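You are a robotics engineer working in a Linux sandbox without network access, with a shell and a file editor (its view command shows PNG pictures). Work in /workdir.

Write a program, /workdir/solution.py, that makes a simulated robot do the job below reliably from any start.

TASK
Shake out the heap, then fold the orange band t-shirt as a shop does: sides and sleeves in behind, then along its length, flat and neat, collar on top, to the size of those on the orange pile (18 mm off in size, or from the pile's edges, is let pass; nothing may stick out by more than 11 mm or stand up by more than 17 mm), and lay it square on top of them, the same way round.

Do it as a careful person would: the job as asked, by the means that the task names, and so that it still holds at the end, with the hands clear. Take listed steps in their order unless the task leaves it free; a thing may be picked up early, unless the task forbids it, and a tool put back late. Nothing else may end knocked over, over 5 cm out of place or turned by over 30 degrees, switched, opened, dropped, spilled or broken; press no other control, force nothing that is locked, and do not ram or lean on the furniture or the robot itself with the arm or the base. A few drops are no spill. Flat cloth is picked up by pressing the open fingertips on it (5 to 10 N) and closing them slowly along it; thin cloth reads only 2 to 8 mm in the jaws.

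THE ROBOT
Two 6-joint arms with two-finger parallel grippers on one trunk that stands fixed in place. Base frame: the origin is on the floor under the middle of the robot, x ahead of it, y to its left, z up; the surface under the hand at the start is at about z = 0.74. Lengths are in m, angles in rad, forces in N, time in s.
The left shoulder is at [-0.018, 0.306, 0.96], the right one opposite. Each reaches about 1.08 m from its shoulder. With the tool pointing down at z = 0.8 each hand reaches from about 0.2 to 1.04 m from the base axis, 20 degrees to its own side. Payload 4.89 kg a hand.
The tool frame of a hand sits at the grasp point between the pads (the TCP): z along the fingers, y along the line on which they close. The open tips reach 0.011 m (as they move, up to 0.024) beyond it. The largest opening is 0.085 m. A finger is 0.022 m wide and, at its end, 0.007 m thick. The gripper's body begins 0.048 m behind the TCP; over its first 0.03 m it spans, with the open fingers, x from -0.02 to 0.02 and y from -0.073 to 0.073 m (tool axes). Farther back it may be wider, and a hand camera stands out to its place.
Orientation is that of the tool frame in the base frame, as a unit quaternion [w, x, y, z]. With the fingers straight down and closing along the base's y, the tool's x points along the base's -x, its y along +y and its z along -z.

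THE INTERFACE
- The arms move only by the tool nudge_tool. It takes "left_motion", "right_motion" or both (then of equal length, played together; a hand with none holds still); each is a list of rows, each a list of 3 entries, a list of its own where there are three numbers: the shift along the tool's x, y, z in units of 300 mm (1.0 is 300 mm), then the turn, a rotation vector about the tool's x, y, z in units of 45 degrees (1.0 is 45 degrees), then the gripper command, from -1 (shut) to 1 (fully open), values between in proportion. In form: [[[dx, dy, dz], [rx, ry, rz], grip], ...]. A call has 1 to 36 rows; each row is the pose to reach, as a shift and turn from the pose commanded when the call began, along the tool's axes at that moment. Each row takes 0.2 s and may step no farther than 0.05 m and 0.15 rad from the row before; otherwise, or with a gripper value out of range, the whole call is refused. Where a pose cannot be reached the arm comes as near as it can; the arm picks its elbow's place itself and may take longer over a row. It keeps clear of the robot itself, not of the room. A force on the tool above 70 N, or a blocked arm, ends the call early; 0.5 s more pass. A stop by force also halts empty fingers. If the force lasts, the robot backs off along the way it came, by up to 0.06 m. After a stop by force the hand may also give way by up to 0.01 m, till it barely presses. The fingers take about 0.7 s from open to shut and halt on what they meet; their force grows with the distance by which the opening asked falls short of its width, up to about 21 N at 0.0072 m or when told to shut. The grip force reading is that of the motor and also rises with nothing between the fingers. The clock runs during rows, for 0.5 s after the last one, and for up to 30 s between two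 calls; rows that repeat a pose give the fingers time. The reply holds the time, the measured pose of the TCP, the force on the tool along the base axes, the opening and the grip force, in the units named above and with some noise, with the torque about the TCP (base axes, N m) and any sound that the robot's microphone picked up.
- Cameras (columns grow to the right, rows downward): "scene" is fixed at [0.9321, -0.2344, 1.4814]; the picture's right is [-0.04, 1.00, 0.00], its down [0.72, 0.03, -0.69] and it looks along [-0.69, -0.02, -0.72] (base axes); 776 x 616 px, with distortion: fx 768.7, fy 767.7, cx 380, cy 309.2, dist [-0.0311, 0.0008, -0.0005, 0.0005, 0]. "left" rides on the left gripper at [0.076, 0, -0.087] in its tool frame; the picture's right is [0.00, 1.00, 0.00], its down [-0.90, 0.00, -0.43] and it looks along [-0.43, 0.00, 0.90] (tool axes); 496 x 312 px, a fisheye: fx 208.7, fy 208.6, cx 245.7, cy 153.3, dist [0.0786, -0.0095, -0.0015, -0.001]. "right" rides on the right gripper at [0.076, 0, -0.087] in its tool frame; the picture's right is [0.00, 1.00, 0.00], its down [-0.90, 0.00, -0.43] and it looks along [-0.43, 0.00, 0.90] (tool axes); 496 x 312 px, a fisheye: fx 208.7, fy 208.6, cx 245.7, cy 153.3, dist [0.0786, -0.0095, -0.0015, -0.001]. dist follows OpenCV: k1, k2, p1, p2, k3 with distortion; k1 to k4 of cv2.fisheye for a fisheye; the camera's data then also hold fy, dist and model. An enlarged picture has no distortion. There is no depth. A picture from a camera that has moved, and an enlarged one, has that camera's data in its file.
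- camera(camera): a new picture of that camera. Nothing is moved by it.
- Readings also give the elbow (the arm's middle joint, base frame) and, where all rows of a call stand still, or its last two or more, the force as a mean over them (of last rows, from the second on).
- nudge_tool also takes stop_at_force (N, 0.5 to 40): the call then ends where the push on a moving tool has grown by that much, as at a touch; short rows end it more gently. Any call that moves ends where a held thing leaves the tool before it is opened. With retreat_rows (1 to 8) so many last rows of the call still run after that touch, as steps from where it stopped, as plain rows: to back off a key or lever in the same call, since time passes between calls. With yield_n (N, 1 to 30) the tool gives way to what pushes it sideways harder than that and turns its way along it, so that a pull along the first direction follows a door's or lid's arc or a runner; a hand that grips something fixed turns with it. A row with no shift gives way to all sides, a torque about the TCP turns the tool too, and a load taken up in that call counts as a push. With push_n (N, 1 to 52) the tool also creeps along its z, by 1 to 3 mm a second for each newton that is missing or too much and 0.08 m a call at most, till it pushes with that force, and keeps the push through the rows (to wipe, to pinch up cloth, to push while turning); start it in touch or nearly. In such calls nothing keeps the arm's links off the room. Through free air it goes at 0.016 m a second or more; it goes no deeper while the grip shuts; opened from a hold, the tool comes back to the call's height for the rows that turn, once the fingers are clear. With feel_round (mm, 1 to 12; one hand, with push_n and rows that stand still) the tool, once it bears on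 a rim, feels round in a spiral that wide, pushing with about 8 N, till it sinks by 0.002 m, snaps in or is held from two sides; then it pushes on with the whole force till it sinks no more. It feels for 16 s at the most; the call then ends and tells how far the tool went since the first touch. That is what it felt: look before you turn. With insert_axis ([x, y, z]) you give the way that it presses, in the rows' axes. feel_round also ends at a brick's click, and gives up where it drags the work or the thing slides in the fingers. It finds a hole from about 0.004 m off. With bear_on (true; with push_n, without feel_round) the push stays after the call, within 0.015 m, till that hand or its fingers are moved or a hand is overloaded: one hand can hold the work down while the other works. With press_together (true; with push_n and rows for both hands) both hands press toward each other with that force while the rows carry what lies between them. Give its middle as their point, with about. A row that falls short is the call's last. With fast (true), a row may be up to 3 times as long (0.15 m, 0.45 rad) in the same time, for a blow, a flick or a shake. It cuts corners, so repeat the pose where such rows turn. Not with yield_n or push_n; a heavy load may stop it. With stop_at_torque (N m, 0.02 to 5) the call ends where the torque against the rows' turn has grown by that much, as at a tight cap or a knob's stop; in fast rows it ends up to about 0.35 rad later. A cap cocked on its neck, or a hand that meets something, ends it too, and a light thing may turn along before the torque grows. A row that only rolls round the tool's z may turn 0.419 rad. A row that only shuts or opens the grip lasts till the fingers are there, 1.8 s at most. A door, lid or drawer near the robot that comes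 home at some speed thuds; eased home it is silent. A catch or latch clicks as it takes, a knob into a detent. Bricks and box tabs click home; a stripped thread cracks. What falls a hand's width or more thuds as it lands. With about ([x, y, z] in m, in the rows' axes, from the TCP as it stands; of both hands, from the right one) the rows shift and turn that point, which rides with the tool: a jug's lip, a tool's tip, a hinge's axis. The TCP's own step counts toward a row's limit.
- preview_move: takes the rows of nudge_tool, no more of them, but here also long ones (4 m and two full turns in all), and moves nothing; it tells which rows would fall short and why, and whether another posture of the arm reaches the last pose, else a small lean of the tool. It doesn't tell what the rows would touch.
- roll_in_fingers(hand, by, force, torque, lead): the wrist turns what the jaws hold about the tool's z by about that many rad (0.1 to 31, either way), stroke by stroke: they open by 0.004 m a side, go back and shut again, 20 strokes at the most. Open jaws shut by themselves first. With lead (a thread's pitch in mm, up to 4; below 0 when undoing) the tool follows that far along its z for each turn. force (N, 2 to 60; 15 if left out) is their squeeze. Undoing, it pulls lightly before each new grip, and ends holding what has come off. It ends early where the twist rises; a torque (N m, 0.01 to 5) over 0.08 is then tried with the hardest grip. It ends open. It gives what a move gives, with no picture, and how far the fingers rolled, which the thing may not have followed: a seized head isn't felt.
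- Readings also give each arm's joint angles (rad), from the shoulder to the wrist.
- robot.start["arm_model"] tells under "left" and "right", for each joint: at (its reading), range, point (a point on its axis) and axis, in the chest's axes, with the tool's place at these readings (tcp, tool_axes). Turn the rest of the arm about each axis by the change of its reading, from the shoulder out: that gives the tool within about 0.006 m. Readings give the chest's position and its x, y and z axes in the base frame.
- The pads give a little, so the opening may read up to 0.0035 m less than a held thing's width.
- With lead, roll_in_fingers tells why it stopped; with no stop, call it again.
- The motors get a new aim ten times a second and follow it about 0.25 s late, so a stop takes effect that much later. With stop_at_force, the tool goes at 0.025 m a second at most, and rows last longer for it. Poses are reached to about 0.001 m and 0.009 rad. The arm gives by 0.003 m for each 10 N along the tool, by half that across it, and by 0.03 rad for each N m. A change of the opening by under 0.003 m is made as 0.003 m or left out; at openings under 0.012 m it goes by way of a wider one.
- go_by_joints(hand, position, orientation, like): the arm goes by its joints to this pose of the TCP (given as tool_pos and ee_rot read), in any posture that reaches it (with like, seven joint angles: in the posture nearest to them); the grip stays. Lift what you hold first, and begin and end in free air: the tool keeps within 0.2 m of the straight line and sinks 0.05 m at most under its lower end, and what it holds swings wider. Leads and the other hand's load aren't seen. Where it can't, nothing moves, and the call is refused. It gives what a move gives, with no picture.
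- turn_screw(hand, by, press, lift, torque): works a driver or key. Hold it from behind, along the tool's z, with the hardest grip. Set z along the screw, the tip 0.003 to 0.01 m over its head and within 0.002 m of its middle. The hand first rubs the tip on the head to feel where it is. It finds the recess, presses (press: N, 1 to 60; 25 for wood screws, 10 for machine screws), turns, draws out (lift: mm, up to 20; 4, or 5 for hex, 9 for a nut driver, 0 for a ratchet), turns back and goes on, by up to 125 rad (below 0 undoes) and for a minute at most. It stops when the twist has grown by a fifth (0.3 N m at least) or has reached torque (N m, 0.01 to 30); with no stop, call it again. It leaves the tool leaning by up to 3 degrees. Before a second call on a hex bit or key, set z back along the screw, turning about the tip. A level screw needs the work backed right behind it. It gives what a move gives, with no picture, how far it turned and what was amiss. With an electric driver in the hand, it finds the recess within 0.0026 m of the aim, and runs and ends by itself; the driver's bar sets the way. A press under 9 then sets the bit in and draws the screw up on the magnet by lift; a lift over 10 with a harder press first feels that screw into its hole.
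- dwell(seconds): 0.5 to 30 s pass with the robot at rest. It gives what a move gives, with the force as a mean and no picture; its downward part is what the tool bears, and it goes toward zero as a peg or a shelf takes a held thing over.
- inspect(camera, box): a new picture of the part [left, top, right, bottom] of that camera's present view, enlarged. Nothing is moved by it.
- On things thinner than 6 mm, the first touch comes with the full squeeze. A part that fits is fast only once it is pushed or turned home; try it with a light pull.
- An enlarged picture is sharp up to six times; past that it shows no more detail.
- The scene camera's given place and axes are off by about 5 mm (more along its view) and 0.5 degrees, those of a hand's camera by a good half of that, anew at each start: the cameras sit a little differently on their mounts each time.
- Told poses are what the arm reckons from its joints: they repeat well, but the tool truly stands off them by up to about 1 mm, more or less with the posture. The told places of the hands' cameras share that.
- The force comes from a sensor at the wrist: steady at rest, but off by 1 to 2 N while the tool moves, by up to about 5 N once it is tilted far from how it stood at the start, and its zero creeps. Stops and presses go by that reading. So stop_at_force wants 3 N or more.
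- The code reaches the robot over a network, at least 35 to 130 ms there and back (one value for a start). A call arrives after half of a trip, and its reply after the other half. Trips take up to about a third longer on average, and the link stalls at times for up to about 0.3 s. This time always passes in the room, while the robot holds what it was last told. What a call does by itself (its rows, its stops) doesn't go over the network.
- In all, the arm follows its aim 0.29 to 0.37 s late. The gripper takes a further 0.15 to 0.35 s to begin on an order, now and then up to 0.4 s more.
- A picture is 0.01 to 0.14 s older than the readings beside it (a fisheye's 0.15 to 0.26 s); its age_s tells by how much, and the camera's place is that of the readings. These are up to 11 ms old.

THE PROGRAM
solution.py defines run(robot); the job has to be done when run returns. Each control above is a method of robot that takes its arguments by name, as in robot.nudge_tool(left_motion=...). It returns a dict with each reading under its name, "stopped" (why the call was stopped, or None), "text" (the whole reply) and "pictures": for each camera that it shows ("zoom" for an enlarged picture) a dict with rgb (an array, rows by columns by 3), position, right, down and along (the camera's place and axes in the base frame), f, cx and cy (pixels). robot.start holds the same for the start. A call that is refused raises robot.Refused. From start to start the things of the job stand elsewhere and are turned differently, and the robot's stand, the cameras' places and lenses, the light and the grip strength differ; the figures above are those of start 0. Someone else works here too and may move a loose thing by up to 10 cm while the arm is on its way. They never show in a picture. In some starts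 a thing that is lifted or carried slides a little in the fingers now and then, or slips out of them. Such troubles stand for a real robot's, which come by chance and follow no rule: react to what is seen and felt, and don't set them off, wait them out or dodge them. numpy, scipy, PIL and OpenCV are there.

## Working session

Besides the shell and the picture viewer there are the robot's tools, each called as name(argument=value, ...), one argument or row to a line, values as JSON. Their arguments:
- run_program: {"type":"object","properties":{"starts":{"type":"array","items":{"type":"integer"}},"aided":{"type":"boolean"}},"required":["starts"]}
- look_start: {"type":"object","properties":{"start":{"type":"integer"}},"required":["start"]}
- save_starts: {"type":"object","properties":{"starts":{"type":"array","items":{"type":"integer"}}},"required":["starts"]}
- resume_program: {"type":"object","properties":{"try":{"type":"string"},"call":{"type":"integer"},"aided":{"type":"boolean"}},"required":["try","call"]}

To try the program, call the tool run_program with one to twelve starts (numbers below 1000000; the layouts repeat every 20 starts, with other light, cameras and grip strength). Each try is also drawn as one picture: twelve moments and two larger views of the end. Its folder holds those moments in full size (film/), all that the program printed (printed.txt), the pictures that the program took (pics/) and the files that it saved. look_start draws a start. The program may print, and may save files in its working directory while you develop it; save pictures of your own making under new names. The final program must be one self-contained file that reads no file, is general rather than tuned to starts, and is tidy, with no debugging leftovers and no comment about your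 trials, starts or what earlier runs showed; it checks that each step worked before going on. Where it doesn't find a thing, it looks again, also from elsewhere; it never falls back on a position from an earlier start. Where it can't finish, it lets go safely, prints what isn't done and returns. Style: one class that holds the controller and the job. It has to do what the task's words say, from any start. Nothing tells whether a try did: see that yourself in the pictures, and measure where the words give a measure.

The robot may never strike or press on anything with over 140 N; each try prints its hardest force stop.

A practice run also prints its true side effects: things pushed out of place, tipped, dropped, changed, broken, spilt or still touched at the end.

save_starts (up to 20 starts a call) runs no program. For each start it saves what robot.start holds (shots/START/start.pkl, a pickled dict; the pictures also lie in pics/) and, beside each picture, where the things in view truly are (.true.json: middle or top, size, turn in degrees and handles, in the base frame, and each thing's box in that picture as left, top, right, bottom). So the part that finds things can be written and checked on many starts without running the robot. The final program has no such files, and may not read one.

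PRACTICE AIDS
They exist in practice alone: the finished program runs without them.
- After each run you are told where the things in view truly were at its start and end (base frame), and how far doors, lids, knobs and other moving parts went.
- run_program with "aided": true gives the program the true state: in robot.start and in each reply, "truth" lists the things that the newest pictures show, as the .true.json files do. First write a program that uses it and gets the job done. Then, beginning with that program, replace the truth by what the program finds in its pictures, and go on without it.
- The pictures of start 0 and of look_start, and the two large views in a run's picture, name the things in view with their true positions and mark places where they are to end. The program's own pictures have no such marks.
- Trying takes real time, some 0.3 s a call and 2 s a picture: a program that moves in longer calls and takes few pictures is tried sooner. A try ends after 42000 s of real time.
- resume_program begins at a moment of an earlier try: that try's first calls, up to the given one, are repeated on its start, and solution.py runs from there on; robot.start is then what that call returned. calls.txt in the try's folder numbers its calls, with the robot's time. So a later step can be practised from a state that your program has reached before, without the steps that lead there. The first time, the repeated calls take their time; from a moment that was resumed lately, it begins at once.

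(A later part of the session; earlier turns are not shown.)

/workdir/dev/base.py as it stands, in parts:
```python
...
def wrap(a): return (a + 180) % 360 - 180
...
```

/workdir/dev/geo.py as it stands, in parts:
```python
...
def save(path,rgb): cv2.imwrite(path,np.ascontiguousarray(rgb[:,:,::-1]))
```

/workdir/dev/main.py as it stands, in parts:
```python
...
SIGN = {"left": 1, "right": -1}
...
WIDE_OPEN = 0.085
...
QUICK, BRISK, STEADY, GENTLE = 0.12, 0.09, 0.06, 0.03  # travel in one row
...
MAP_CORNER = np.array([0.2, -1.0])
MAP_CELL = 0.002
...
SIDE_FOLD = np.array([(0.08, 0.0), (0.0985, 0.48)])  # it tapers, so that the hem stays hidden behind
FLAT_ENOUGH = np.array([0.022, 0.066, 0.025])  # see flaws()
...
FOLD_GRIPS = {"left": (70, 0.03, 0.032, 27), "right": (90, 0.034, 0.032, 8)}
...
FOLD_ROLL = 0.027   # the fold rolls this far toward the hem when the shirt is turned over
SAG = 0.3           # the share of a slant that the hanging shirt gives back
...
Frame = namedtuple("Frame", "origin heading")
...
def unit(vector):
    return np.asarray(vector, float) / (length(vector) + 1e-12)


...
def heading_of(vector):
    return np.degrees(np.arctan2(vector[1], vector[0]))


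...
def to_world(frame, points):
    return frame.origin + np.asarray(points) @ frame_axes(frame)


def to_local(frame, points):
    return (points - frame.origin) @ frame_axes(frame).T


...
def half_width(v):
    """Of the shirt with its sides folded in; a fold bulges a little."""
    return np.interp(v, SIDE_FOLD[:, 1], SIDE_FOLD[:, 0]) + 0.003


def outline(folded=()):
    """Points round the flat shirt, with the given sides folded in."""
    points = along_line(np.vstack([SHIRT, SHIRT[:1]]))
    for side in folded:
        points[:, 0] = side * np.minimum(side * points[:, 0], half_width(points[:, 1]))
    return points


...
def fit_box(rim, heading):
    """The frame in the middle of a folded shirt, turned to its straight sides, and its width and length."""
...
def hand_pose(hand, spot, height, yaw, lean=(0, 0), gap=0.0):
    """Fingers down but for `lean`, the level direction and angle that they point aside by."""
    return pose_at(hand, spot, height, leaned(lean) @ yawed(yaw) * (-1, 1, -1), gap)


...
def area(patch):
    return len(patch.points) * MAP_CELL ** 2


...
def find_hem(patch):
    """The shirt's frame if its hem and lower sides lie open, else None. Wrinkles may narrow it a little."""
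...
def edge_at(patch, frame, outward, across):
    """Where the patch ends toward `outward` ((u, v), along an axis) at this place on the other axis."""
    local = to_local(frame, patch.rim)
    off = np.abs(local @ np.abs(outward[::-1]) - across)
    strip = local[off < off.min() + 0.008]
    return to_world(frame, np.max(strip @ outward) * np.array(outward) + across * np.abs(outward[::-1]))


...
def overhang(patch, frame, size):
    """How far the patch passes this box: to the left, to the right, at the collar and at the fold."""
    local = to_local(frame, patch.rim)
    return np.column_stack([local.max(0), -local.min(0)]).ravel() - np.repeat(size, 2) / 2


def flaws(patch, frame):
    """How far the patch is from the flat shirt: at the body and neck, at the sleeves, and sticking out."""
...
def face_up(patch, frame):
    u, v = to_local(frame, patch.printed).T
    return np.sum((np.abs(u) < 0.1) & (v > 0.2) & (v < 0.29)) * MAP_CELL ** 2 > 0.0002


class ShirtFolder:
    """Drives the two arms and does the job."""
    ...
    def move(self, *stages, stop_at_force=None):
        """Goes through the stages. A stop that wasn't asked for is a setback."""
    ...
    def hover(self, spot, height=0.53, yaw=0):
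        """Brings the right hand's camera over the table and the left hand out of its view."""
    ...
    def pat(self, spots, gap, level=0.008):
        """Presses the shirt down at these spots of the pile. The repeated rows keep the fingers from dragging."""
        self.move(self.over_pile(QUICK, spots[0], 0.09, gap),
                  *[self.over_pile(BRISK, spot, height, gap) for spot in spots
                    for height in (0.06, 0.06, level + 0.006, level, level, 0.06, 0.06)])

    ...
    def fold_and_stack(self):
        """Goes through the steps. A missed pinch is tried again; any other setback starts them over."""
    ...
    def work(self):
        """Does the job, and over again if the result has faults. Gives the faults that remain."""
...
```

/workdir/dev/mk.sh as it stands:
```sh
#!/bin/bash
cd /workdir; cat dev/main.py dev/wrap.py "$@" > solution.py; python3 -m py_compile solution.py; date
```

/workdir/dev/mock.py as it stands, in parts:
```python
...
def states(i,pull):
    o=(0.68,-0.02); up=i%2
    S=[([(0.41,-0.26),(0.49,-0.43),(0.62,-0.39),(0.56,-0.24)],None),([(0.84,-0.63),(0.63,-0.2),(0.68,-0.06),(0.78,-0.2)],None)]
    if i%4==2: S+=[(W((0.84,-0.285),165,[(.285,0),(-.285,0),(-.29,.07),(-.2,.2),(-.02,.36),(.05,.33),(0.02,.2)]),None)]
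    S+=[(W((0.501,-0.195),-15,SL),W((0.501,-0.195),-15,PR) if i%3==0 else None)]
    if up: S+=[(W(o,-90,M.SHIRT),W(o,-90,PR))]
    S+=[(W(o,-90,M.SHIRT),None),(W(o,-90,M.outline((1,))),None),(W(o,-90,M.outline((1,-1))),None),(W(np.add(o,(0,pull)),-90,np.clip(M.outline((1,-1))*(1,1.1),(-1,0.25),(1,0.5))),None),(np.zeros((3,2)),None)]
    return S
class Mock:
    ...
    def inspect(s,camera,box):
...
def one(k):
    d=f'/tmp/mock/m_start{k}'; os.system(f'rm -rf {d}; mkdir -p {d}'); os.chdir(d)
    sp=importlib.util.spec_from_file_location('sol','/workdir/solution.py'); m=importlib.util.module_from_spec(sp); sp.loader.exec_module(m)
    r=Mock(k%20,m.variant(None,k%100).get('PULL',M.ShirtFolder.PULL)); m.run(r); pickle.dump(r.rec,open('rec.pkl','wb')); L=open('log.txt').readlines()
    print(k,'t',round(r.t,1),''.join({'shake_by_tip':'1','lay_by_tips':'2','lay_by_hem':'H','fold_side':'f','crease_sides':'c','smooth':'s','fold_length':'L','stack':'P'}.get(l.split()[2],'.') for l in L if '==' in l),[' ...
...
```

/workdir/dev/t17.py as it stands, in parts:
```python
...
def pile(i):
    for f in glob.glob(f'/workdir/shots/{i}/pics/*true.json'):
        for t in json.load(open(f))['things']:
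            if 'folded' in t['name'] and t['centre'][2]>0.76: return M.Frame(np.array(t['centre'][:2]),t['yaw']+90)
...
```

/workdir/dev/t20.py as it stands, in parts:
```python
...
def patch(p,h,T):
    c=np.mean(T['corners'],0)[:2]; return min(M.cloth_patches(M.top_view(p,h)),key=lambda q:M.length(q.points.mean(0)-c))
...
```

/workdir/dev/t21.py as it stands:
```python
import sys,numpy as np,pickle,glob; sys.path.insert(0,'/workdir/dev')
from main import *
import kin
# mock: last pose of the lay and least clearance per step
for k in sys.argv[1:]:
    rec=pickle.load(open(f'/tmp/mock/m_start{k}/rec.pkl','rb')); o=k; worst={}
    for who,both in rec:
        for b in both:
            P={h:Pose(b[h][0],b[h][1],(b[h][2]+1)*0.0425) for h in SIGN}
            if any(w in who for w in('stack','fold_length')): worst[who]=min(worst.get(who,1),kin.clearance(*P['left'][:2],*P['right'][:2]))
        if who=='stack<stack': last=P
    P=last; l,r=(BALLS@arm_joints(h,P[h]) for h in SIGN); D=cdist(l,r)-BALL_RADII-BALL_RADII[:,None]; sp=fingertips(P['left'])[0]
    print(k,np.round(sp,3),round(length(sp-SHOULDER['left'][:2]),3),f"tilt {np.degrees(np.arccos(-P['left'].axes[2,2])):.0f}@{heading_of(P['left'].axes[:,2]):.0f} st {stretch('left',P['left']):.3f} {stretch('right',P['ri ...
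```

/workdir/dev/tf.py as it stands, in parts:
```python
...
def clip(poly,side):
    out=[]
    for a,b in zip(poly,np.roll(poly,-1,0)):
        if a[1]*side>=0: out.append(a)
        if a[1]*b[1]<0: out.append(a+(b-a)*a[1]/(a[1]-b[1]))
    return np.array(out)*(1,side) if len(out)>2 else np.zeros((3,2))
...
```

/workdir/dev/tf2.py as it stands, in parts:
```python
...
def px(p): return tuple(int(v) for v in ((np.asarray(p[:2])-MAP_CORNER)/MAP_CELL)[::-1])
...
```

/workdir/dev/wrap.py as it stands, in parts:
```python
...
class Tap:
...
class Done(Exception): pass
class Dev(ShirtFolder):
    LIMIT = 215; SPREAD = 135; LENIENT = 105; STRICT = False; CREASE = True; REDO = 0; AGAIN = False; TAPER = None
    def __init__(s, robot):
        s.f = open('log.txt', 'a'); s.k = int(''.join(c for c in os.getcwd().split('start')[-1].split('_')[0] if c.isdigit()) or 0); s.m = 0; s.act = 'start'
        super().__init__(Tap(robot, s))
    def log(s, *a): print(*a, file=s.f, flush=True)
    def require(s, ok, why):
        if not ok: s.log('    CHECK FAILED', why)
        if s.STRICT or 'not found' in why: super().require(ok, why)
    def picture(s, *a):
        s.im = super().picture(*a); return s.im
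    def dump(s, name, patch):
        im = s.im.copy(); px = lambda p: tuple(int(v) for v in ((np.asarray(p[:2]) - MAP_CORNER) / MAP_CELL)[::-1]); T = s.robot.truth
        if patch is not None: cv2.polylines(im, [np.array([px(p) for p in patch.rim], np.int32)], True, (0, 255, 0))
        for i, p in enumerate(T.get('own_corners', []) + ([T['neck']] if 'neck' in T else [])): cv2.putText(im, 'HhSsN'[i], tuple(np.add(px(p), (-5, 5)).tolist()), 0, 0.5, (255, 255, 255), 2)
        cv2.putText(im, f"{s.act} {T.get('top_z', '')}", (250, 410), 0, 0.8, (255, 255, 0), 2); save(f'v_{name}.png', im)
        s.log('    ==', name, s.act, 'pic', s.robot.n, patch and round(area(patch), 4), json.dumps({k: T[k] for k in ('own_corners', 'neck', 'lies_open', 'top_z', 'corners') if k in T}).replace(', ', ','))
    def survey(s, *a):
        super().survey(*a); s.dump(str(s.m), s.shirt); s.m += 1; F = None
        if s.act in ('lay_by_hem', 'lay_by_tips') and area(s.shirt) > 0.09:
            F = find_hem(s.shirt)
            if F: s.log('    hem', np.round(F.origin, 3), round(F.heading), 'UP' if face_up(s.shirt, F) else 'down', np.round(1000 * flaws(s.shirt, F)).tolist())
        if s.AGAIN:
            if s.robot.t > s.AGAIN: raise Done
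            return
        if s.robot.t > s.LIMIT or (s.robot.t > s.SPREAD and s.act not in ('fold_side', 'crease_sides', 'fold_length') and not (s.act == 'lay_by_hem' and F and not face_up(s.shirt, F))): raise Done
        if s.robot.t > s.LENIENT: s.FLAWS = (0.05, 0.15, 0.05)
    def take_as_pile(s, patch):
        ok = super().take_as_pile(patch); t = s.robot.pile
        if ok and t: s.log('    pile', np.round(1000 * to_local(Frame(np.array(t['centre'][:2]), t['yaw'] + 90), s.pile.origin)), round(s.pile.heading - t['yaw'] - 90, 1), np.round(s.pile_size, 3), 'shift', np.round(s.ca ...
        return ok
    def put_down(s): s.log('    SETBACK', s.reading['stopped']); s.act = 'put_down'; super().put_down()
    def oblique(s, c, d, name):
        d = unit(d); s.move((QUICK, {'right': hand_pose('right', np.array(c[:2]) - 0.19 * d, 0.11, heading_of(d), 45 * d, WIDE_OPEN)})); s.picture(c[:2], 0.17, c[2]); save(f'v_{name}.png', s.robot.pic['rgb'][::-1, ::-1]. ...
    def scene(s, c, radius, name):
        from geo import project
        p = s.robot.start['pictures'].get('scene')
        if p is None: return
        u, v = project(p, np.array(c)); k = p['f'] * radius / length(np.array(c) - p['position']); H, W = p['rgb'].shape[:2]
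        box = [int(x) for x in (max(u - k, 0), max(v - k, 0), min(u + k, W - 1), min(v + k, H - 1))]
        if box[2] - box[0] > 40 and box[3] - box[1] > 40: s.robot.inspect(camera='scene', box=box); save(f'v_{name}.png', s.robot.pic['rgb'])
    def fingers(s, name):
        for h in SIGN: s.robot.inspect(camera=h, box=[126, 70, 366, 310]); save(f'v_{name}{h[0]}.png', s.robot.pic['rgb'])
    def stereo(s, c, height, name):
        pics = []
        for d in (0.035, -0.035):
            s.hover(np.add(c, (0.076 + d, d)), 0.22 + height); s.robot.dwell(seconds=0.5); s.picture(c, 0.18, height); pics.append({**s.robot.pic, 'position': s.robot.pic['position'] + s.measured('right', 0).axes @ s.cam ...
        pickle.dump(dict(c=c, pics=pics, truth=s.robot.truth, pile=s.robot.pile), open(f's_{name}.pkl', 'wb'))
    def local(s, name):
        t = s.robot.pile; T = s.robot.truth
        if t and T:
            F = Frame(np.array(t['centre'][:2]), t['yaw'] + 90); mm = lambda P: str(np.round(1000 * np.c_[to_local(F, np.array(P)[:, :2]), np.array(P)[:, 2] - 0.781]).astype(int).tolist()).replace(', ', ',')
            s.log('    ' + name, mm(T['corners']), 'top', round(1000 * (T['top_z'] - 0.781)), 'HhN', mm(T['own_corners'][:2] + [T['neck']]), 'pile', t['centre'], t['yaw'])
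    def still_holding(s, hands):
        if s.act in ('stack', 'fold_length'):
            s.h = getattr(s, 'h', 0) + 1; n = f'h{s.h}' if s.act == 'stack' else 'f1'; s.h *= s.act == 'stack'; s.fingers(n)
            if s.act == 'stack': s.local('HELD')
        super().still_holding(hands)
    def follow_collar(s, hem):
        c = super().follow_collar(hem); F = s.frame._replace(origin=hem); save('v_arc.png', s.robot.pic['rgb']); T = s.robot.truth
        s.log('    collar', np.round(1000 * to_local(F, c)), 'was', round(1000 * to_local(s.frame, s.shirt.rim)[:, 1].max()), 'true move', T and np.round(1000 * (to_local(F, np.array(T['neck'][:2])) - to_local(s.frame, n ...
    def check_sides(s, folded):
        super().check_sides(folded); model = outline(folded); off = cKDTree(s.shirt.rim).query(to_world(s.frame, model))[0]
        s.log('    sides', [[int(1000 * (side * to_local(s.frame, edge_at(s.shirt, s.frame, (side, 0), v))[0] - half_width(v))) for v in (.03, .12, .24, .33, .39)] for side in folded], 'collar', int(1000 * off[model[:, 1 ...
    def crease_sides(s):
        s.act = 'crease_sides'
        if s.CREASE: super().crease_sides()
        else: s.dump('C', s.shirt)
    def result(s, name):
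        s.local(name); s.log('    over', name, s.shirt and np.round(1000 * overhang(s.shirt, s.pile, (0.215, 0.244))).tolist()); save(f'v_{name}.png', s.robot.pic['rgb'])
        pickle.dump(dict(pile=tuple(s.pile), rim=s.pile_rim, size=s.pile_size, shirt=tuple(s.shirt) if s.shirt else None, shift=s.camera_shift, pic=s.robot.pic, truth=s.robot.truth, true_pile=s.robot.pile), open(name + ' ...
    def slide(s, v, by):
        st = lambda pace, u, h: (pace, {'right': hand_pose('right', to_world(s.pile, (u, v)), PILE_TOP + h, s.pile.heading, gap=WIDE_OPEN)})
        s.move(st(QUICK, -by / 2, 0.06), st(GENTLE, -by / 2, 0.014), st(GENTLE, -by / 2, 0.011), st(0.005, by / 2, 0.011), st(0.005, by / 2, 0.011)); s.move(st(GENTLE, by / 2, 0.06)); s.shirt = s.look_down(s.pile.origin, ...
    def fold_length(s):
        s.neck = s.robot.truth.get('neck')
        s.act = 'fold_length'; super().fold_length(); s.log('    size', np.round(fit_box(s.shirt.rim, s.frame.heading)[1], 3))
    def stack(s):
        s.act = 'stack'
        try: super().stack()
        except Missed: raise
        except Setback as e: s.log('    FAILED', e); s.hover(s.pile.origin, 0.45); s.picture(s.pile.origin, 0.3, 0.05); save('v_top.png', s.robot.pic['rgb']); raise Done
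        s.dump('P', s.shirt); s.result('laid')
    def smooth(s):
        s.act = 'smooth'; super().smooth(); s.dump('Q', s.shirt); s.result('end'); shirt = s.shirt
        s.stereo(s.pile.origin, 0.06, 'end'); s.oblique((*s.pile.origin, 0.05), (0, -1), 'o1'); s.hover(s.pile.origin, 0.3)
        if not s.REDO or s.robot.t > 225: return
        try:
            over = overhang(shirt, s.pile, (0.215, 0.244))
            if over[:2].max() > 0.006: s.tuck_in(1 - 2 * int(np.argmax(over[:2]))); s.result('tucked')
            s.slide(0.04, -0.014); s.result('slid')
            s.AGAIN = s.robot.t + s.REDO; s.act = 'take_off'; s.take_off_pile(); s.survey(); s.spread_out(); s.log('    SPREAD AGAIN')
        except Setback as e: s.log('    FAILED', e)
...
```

```bash
cd /workdir; cp dev/wrap.py dev/wrap_016.py; python3 - <<'EOF'
s=open('dev/wrap.py').read()
i=s.index("class Dev(ShirtFolder):")
s=s[:i]+'''class Dev(ShirtFolder):
    LIMIT = 235; SPREAD = 160; LENIENT = 125; STRICT = False; DEEP = 0.003
    def __init__(s, robot):
        s.f = open('log.txt', 'a'); s.k = int(''.join(c for c in os.getcwd().split('start')[-1].split('_')[0] if c.isdigit()) or 0); s.m = 0; s.act = 'start'; s.q = 0
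        super().__init__(Tap(robot, s))
    def log(s, *a): print(*a, file=s.f, flush=True)
    def require(s, ok, why):
        if not ok: s.log('    CHECK FAILED', why)
        if s.STRICT or any(w in why for w in ('not found', 'slipped', 'time', 'sight')): super().require(ok, why)
    def map_of(s, *a):
        s.im = super().map_of(*a); return s.im
    def picture(s, *a):
        p = super().picture(*a); s.pics = getattr(s, 'pics', [])[-1:] + [p]; return p
    def dump(s, name, patch):
        im = s.im.copy(); px = lambda p: tuple(int(v) for v in ((np.asarray(p[:2]) - MAP_CORNER) / MAP_CELL)[::-1]); T = s.robot.truth
        if patch is not None: cv2.polylines(im, [np.array([px(p) for p in patch.rim], np.int32)], True, (0, 255, 0))
        for i, p in enumerate(T.get('own_corners', []) + ([T['neck']] if 'neck' in T else [])): cv2.putText(im, 'HhSsN'[i], tuple(np.add(px(p), (-5, 5)).tolist()), 0, 0.5, (255, 255, 255), 2)
        cv2.putText(im, f"{s.act} {T.get('top_z', '')}", (250, 410), 0, 0.8, (255, 255, 0), 2); save(f'v_{name}.png', im)
        s.log('    ==', name, s.act, 'pic', s.robot.n, patch and round(area(patch), 4), json.dumps({k: T[k] for k in ('own_corners', 'neck', 'lies_open', 'top_z', 'corners') if k in T}).replace(', ', ','))
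    def survey(s, *a):
        super().survey(*a); s.dump(str(s.m), s.shirt); s.m += 1; F = None
        if s.act in ('lay_by_hem', 'lay_by_tips') and area(s.shirt) > 0.09:
            F = find_hem(s.shirt)
            if F: s.log('    hem', np.round(F.origin, 3), round(F.heading), 'UP' if face_up(s.shirt, F) else 'down', np.round(1000 * flaws(s.shirt, F)).tolist())
        if s.robot.t > s.LIMIT or (s.robot.t > s.SPREAD and s.act not in ('fold_side', 'fold_length') and not (s.act == 'lay_by_hem' and F and not face_up(s.shirt, F))): raise Done
        if s.robot.t > s.LENIENT: FLAT_ENOUGH[:] = (0.05, 0.15, 0.05)
    def take_as_pile(s, patch):
        ok = super().take_as_pile(patch); t = s.robot.pile
        if ok and t: s.log('    pile', np.round(1000 * to_local(Frame(np.array(t['centre'][:2]), t['yaw'] + 90), s.pile.origin)), round(s.pile.heading - t['yaw'] - 90, 1), np.round(s.pile_size, 3), 'shift', np.round(s.camera_shift, 4))
        return ok
    def put_down(s):
        if s.act != 'start': s.log('    SETBACK', s.reading['stopped']); s.act = 'put_down'
        super().put_down()
    def oblique(s, c, d, name):
        d = unit(d); s.move((QUICK, {'right': hand_pose('right', np.array(c[:2]) - 0.19 * d, 0.11, heading_of(d), 45 * d, WIDE_OPEN)})); s.picture(c[:2], 0.17, c[2]); save(f'v_{name}.png', s.robot.pic['rgb'][::-1, ::-1].copy())
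    def fingers(s, name):
        for h in SIGN: s.robot.inspect(camera=h, box=[126, 70, 366, 310]); save(f'v_{name}{h[0]}.png', s.robot.pic['rgb'])
    def local(s, name):
        t = s.robot.pile; T = s.robot.truth
        if t and T:
            F = Frame(np.array(t['centre'][:2]), t['yaw'] + 90); mm = lambda P: str(np.round(1000 * np.c_[to_local(F, np.array(P)[:, :2]), np.array(P)[:, 2] - 0.781]).astype(int).tolist()).replace(', ', ',')
            s.log('    ' + name, mm(T['corners']), 'top', round(1000 * (T['top_z'] - 0.781)), 'HhN', mm(T['own_corners'][:2] + [T['neck']]), 'pile', t['centre'], t['yaw'])
    def still_holding(s, hands):
        if s.act in ('stack', 'fold_length'):
            s.h = getattr(s, 'h', 0) + 1; n = f'h{s.h}' if s.act == 'stack' else 'f1'; s.h *= s.act == 'stack'; s.fingers(n)
            if s.act == 'stack': s.local('HELD')
        super().still_holding(hands)
    def follow_collar(s, hem):
        c = super().follow_collar(hem); F = s.frame._replace(origin=hem); save('v_arc.png', s.robot.pic['rgb']); T = s.robot.truth
        s.log('    collar', np.round(1000 * to_local(F, c)), 'was', round(1000 * to_local(s.frame, s.shirt.rim)[:, 1].max()), 'true move', T and np.round(1000 * (to_local(F, np.array(T['neck'][:2])) - to_local(s.frame, np.array(s.neck[:2])))), 'call', s.robot.n); return c
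    def check_sides(s, folded):
        super().check_sides(folded); model = outline(folded); off = cKDTree(s.shirt.rim).query(to_world(s.frame, model))[0]
        s.log('    sides', [[int(1000 * (side * to_local(s.frame, edge_at(s.shirt, s.frame, (side, 0), v))[0] - half_width(v))) for v in (.03, .12, .24, .33, .39)] for side in folded], 'collar', int(1000 * off[model[:, 1] > 0.455].max()))
        if len(folded) == 2: s.dump('C', s.shirt)
    def result(s, name):
        s.local(name); s.log('    over', name, s.shirt and np.round(1000 * overhang(s.shirt, s.pile, (0.215, 0.244))).tolist()); save(f'v_{name}.png', s.robot.pic['rgb'])
        pickle.dump(dict(pile=tuple(s.pile), rim=s.pile_rim, size=s.pile_size, shirt=tuple(s.shirt) if s.shirt else None, shift=s.camera_shift, pic=s.robot.pic, truth=s.robot.truth, true_pile=s.robot.pile), open(name + '.pkl', 'wb'))
    def look_at_stack(s):
        super().look_at_stack(); name = s.names.pop(0); s.result(name)
        if name in ('laid', 'end'): s.dump('PQ'[name == 'end'], s.shirt)
    def find_bumps(s):
        most, spots = super().find_bumps(); s.q += 1; s.local(f'bump{s.q}'); s.log('    rise', round(1000 * most, 1), np.round(1000 * np.array(spots)).astype(int).tolist())
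        for name in (f'b{s.q}', s.names[0]): pickle.dump(dict(pics=s.pics, truth=s.robot.truth, pile=s.robot.pile), open(f's_{name}.pkl', 'wb'))
        return most, spots
    def fold_length(s):
        s.neck = s.robot.truth.get('neck')
        s.act = 'fold_length'; super().fold_length(); s.log('    size', np.round(fit_box(s.shirt.rim, s.frame.heading)[1], 3))
    def stack(s):
        s.act = 'stack'
        try: super().stack()
        except Missed: raise
        except Setback as e: s.log('    FAILED', e); s.hover(s.pile.origin, 0.45); s.picture(s.pile.origin, 0.3, 0.05); save('v_top.png', s.robot.pic['rgb']); raise Done
    def smooth(s):
        s.act = 'smooth'; s.names = ['laid', 'patted', 'end', 'deep']; super().smooth()
    def faults(s):
        f = super().faults(); s.log('    FAULTS', f); s.oblique((*s.pile.origin, 0.05), (0, -1), 'o1'); s.hover(s.pile.origin, 0.3)
        if s.DEEP:
            s.pat([(u, v) for v in (-0.1, -0.06, -0.02, 0.02, 0.06) for u in (0.035, -0.035)], WIDE_OPEN, s.DEEP); s.find_bumps(); s.look_at_stack()
        return []
for name in ('shake_by_tip', 'lay_by_tips', 'lay_by_hem', 'fold_side'):
    def make(name):
        def wrapped(s, *a): s.act = name; return getattr(ShirtFolder, name)(s, *a)
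        return wrapped
    setattr(Dev, name, make(name))
def run(robot):
    d = Dev(robot); v = variant(d, d.k % 100) or {}; d.log('cfg', v)
    for key, value in v.items():
        if key == 'TAPER': SIDE_FOLD[:, 0] = value
        elif key in globals(): globals()[key] = value
        else: setattr(d, key, value)
    try: d.run()
    except Done: d.log('    TIME UP')
'''
open('dev/wrap.py','w').write(s)
m=open('dev/mock.py').read()
m=m.replace("m.variant(None,k%100).get('PULL',M.ShirtFolder.PULL)","M.PULL")
m=m.replace("np.clip(M.outline((1,-1))*(1,1.1),(-1,0.25),(1,0.5))","np.clip(M.outline((1,-1)),(-1,0.222),(1,0.5))")
open('dev/mock.py','w').write(m)
EOF
cat > dev/v1.py <<'EOF'
def variant(d, k):
    G = lambda l: {'left': l, 'right': (90, .034, .032, 8)}
    EDGE = {'b': G((70, .03, .032, 27)), 'c': G((62, .034, .032, 27))}
    TAPER = {'t': (.08, .0985), 'n': (.086, .0975)}
    T = {0: '3t7b', 6: '3n1b', 8: '5t7c', 9: '0t1b', 11: '3n7c', 12: '5n1b', 14: '3t1c', 17: '3t7b', 5: '3t7b', 1: '3t7b', 7: '3t1b', 13: '3n7b'}
    name = T.get(k % 20, '3t7b'); sag, t, r, e = name
    return dict(FOLD_GRIPS=EDGE[e], TAPER=TAPER[t], SAG=int(sag) / 10, FOLD_ROLL=0.02 + int(r) / 1000, DEEP=0.002 if k % 2 else 0.004, NAME=name)
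EOF
./dev/mk.sh dev/v1.py; time python3 dev/mock.py $(seq 400 419) 2>&1 | cut -c1-330 | tail -50
```

```text
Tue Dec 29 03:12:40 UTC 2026
The shirt lies folded on the pile.
400 t 162.2 .12HfffLss []
The shirt lies folded on the pile.
403 t 180.0 .12HHfffLss []
The shirt lies folded on the pile.
401 t 180.4 .12HHfffLss []
The shirt lies folded on the pile.
402 t 176.0 .122HfffLss []
The shirt lies folded on the pile.
404 t 161.2 .12HfffLss []
The shirt lies folded on the pile.
405 t 180.0 .12HHfffLss []
The shirt lies folded on the pile.
406 t 176.4 .122HfffLss []
The shirt lies folded on the pile.
407 t 179.8 .12HHfffLss []
The shirt lies folded on the pile.
408 t 161.4 .12HfffLss []
The shirt lies folded on the pile.
411 t 180.8 .12HHfffLss []
The shirt lies folded on the pile.
409 t 181.0 .12HHfffLss []
The shirt lies folded on the pile.
410 t 176.8 .122HfffLss []
The shirt lies folded on the pile.
414 t 176.8 .122HfffLss []
The shirt lies folded on the pile.
413 t 179.0 .12HHfffLss []
The shirt lies folded on the pile.
412 t 161.6 .12HfffLss []
The shirt lies folded on the pile.
415 t 179.6 .12HHfffLss []
The shirt lies folded on the pile.
416 t 161.2 .12HfffLss []
The shirt lies folded on the pile.
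417 t 180.4 .12HHfffLss []
The shirt lies folded on the pile.
419 t 179.6 .12HHfffLss []
The shirt lies folded on the pile.
418 t 175.2 .122HfffLss []
real	1m13.679s
user	2m17.436s
sys	0m4.622s
```

```bash
cd /workdir; sed -i "s/if who=='stack<stack'/if who.startswith('stack<')/" dev/t21.py; python3 dev/t21.py $(seq 400 419); tail -32 /tmp/mock/m_start400/log.txt | cut -c1-200; cat /workdir/dev/ov.py | head -40
```

```text
400 [ 0.328 -0.628] 1.082 tilt 58@-96 st 0.810 0.299 4 [25, 1] {'pinch<fol': 22, 'fold_leng': 10, 'let_go<fo': 40, 'hover<sta': 375, 'pinch<sta': 60, 'stack<sta': 42, 'let_go<st': 43}
401 [ 0.35  -0.614] 1.074 tilt 58@-89 st 0.797 0.304 2 [25, 1] {'pinch<fol': 22, 'fold_leng': 10, 'let_go<fo': 40, 'hover<sta': 375, 'pinch<sta': 49, 'stack<sta': 44, 'let_go<st': 44}
402 [ 0.346 -0.562] 1.023 tilt 55@-87 st 0.745 0.233 1 [27, 1] {'pinch<fol': 22, 'fold_leng': 10, 'let_go<fo': 40, 'hover<sta': 375, 'pinch<sta': 49, 'stack<sta': 36, 'let_go<st': 32}
403 [ 0.343 -0.618] 1.076 tilt 60@-91 st 0.800 0.334 5 [25, 1] {'pinch<fol': 22, 'fold_leng': 10, 'let_go<fo': 40, 'hover<sta': 375, 'pinch<sta': 49, 'stack<sta': 44, 'let_go<st': 44}
404 [ 0.377 -0.605] 1.073 tilt 58@-81 st 0.793 0.323 1 [25, 1] {'pinch<fol': 22, 'fold_leng': 10, 'let_go<fo': 40, 'hover<sta': 375, 'pinch<sta': 49, 'stack<sta': 39, 'let_go<st': 39}
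405 [ 0.404 -0.534] 1.014 tilt 55@-72 st 0.733 0.198 7 [26, 1] {'pinch<fol': 22, 'fold_leng': 10, 'let_go<fo': 40, 'hover<sta': 375, 'pinch<sta': 49, 'stack<sta': 43, 'let_go<st': 35}
406 [ 0.41  -0.534] 1.016 tilt 55@-73 st 0.736 0.173 19 [26, 1] {'pinch<fol': 22, 'fold_leng': 12, 'let_go<fo': 38, 'hover<sta': 375, 'pinch<sta': 49, 'stack<sta': 48, 'let_go<st': 41}
407 [ 0.343 -0.584] 1.043 tilt 55@-91 st 0.769 0.266 4 [25, 1] {'pinch<fol': 22, 'fold_leng': 13, 'let_go<fo': 38, 'hover<sta': 375, 'pinch<sta': 49, 'stack<sta': 44, 'let_go<st': 34}
408 [ 0.374 -0.551] 1.021 tilt 55@-81 st 0.741 0.178 10 [26, 1] {'pinch<fol': 22, 'fold_leng': 10, 'let_go<fo': 40, 'hover<sta': 375, 'pinch<sta': 49, 'stack<sta': 44, 'let_go<st': 33}
409 [ 0.343 -0.612] 1.07 tilt 55@-92 st 0.797 0.259 1 [25, 1] {'pinch<fol': 22, 'fold_leng': 13, 'let_go<fo': 38, 'hover<sta': 375, 'pinch<sta': 49, 'stack<sta': 45, 'let_go<st': 40}
410 [ 0.376 -0.575] 1.044 tilt 55@-83 st 0.765 0.242 7 [25, 1] {'pinch<fol': 22, 'fold_leng': 10, 'let_go<fo': 40, 'hover<sta': 375, 'pinch<sta': 49, 'stack<sta': 46, 'let_go<st': 39}
411 [ 0.356 -0.619] 1.081 tilt 55@-92 st 0.807 0.287 8 [25, 1] {'pinch<fol': 22, 'fold_leng': 9, 'let_go<fo': 42, 'hover<sta': 375, 'pinch<sta': 49, 'stack<sta': 41, 'let_go<st': 48}
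412 [ 0.359 -0.556] 1.021 tilt 55@-83 st 0.742 0.185 3 [27, 1] {'pinch<fol': 22, 'fold_leng': 12, 'let_go<fo': 38, 'hover<sta': 375, 'pinch<sta': 49, 'stack<sta': 37, 'let_go<st': 34}
413 [ 0.377 -0.606] 1.074 tilt 60@-83 st 0.793 0.355 10 [25, 1] {'pinch<fol': 22, 'fold_leng': 9, 'let_go<fo': 42, 'hover<sta': 375, 'pinch<sta': 49, 'stack<sta': 48, 'let_go<st': 41}
414 [ 0.375 -0.594] 1.062 tilt 55@-84 st 0.784 0.248 3 [25, 1] {'pinch<fol': 22, 'fold_leng': 13, 'let_go<fo': 38, 'hover<sta': 375, 'pinch<sta': 49, 'stack<sta': 41, 'let_go<st': 42}
415 [ 0.382 -0.597] 1.067 tilt 58@-81 st 0.787 0.331 4 [25, 1] {'pinch<fol': 22, 'fold_leng': 10, 'let_go<fo': 40, 'hover<sta': 375, 'pinch<sta': 49, 'stack<sta': 43, 'let_go<st': 43}
416 [ 0.369 -0.562] 1.03 tilt 55@-82 st 0.751 0.229 5 [26, 1] {'pinch<fol': 22, 'fold_leng': 10, 'let_go<fo': 40, 'hover<sta': 375, 'pinch<sta': 49, 'stack<sta': 42, 'let_go<st': 35}
417 [ 0.367 -0.555] 1.022 tilt 55@-82 st 0.743 0.181 7 [26, 1] {'pinch<fol': 22, 'fold_leng': 10, 'let_go<fo': 40, 'hover<sta': 375, 'pinch<sta': 49, 'stack<sta': 41, 'let_go<st': 33}
418 [ 0.39  -0.596] 1.068 tilt 58@-79 st 0.787 0.345 7 [25, 1] {'pinch<fol': 22, 'fold_leng': 10, 'let_go<fo': 40, 'hover<sta': 375, 'pinch<sta': 49, 'stack<sta': 46, 'let_go<st': 45}
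419 [ 0.372 -0.605] 1.071 tilt 59@-84 st 0.791 0.342 7 [25, 1] {'pinch<fol': 22, 'fold_leng': 10, 'let_go<fo': 40, 'hover<sta': 375, 'pinch<sta': 49, 'stack<sta': 45, 'let_go<st': 45}
#86 [10] t=130.4 nudg pat<smooth(36)  l [0.5,0.2,1.01] F[0,0,0] w0.085 | r [0.435,-0.721,0.799] F[0,0,0] w0.085
#87 [10] t=134.2 nudg pat<smooth(16)  l [0.5,0.2,1.01] F[0,0,0] w0.085 | r [0.475,-0.697,0.851] F[0,0,0] w0.085
#88 [10] t=135.6 nudg hover<look_down(4)  l [0.5,0.2,1.01] F[0,0,0] w0.085 | r [0.496,-0.709,1.2] F[0,0,0] w0.085
#89 [10] t=135.6 insp picture<picture(0)  
    over patted [-4.0, -4.0, -6.0, -6.0]
#90 [10] t=136.6 nudg hover<find_bumps(2)  l [0.5,0.2,1.01] F[0,0,0] w0.085 | r [0.531,-0.674,1.03] F[0,0,0] w0.085
#91 [10] t=137.1 dwel find_bumps<find_bumps(0)  
#92 [10] t=137.1 insp picture<picture(0)  
#93 [10] t=137.9 nudg hover<find_bumps(1)  l [0.5,0.2,1.01] F[0,0,0] w0.085 | r [0.461,-0.744,1.03] F[0,0,0] w0.085
#94 [10] t=138.4 dwel find_bumps<find_bumps(0)  
#95 [10] t=138.4 insp picture<picture(0)  
    rise 0.0 []
#96 [12] t=139.4 nudg hover<look_down(2)  l [0.5,0.2,1.01] F[0,0,0] w0.085 | r [0.496,-0.709,1.2] F[0,0,0] w0.085
#97 [12] t=139.4 insp picture<picture(0)  
    over end [-4.0, -4.0, -6.0, -6.0]
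    == Q smooth pic 97 0.0486 {}
    FAULTS []
#98 [12] t=141.0 nudg oblique<faults(5)  l [0.5,0.2,1.01] F[0,0,0] w0.085 | r [0.42,-0.512,0.865] F[0,0,0] w0.085
#99 [12] t=141.0 insp picture<picture(0)  
#100 [12] t=142.8 nudg hover<faults(6)  l [0.5,0.2,1.01] F[0,0,0] w0.085 | r [0.42,-0.709,1.05] F[0,0,0] w0.085
#101 [12] t=150.6 nudg pat<faults(36)  l [0.5,0.2,1.01] F[0,0,0] w0.085 | r [0.4,-0.674,0.851] F[0,0,0] w0.085
#102 [12] t=158.4 nudg pat<faults(36)  l [0.5,0.2,1.01] F[0,0,0] w0.085 | r [0.48,-0.744,0.851] F[0,0,0] w0.085
#103 [12] t=159.4 nudg hover<find_bumps(2)  l [0.5,0.2,1.01] F[0,0,0] w0.085 | r [0.531,-0.674,1.03] F[0,0,0] w0.085
#104 [12] t=159.9 dwel find_bumps<find_bumps(0)  
#105 [12] t=159.9 insp picture<picture(0)  
#106 [12] t=160.7 nudg hover<find_bumps(1)  l [0.5,0.2,1.01] F[0,0,0] w0.085 | r [0.461,-0.744,1.03] F[0,0,0] w0.085
#107 [12] t=161.2 dwel find_bumps<find_bumps(0)  
#108 [12] t=161.2 insp picture<picture(0)  
    rise 0.0 []
#109 [13] t=162.2 nudg hover<look_down(2)  l [0.5,0.2,1.01] F[0,0,0] w0.085 | r [0.496,-0.709,1.2] F[0,0,0] w0.085
#110 [13] t=162.2 insp picture<picture(0)  
    over deep [-4.0, -4.0, -6.0, -6.0]
import sys,glob,pickle,cv2,numpy as np
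sys.path.insert(0,'/workdir/dev')
import main as M
from geo import save
# ov.py run cols [starts]: end picture in the true pile frame (collar up, left on the left)
def warp(p,F,h,half,cell):
    lens=np.array([[p["f"],0,p["cx"]],[0,p["f"],p["cy"]],[0,0,1]]); axes=np.array([p["right"],p["down"],p["along"]]); u,v=M.frame_axes(F)
    corner=np.array([*M.to_world(F,(half,half)),0.74+h])-p["position"]; plane=np.column_stack([(*(-cell*u),0),(*(-cell*v),0),corner]); n=int(2*half/cell)
    return cv2.warpPerspective(p["rgb"],lens@axes@plane,(n,n),flags=cv2.INTER_LINEAR|cv2.WARP_INVERSE_MAP)
run,cols=sys.argv[1][:3],int(sys.argv[2]); names=sys.argv[1][4:].split(',') if sys.argv[1][4:] else ['end']; out=[]; half,cell=0.156,0.0008
for d,name in [(d,n) for d in sorted(glob.glob(f'/workdir/runs/{run}_start*')) for n in names]:
    if len(sys.argv)>3 and d[-3:] not in sys.argv[3:]: continue
    try: D=pickle.load(open(f'{d}/{name}.pkl','rb'))
    except OSError: continue
    t=D['true_pile']; F=M.Frame(np.array(t['centre'][:2]),t['yaw']+90)
    p=dict(D['pic']); p['position']=np.array(p['position'])+D['shift']*(-1,1,-1)
    im=warp(p,F,0.053,half,cell); px=lambda P:np.round((half-M.to_local(F,np.array(P)[:,:2]))/cell).astype(np.int32)
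    cv2.polylines(im,[px(M.to_world(F,np.array([(1,1),(1,-1),(-1,-1),(-1,1)])*(0.1075,0.122)))],True,(255,255,255))
    cv2.polylines(im,[px(D['rim'])],True,(0,255,0)); cv2.polylines(im,[px(D['truth']['corners'])],True,(0,255,255))
    for q in px(D['truth']['own_corners']+[D['truth']['neck']]): cv2.circle(im,tuple(q.tolist()),3,(0,0,255),-1)
    if D['shirt']:
        L=M.to_local(F,D['shirt'][1]); Fb,size=M.fit_box(D['shirt'][1],F.heading)
        print(d[-3:],name,'ext',np.round(1000*L.min(0)),np.round(1000*L.max(0)),'box',np.round(1000*M.to_local(F,Fb.origin)),round(Fb.heading-F.heading,1),np.round(1000*size),'pile',np.round(1000*M.to_local(F,D['pile'][0])),round(D['pile'][1]-F.heading,1),np.round(1000*D['size']),'cen',np.round(1000*M.to_local(F,np.array(D['truth']['centre'][:2]))),'top',round(1000*(D['truth']['top_z']-.781)))
    cv2.putText(im,d[-3:]+' '+name,(3,14),0,0.5,(255,255,255),1); out.append(im)
out+=[out[0]*0]*(-len(out)%cols); save('/workdir/dev/o.png',np.vstack([np.hstack(out[i:i+cols]) for i in range(0,len(out),cols)]))
```

```bash
cd /workdir; cp dev/main.py dev/main_017.py
```

```text
(no output)
```

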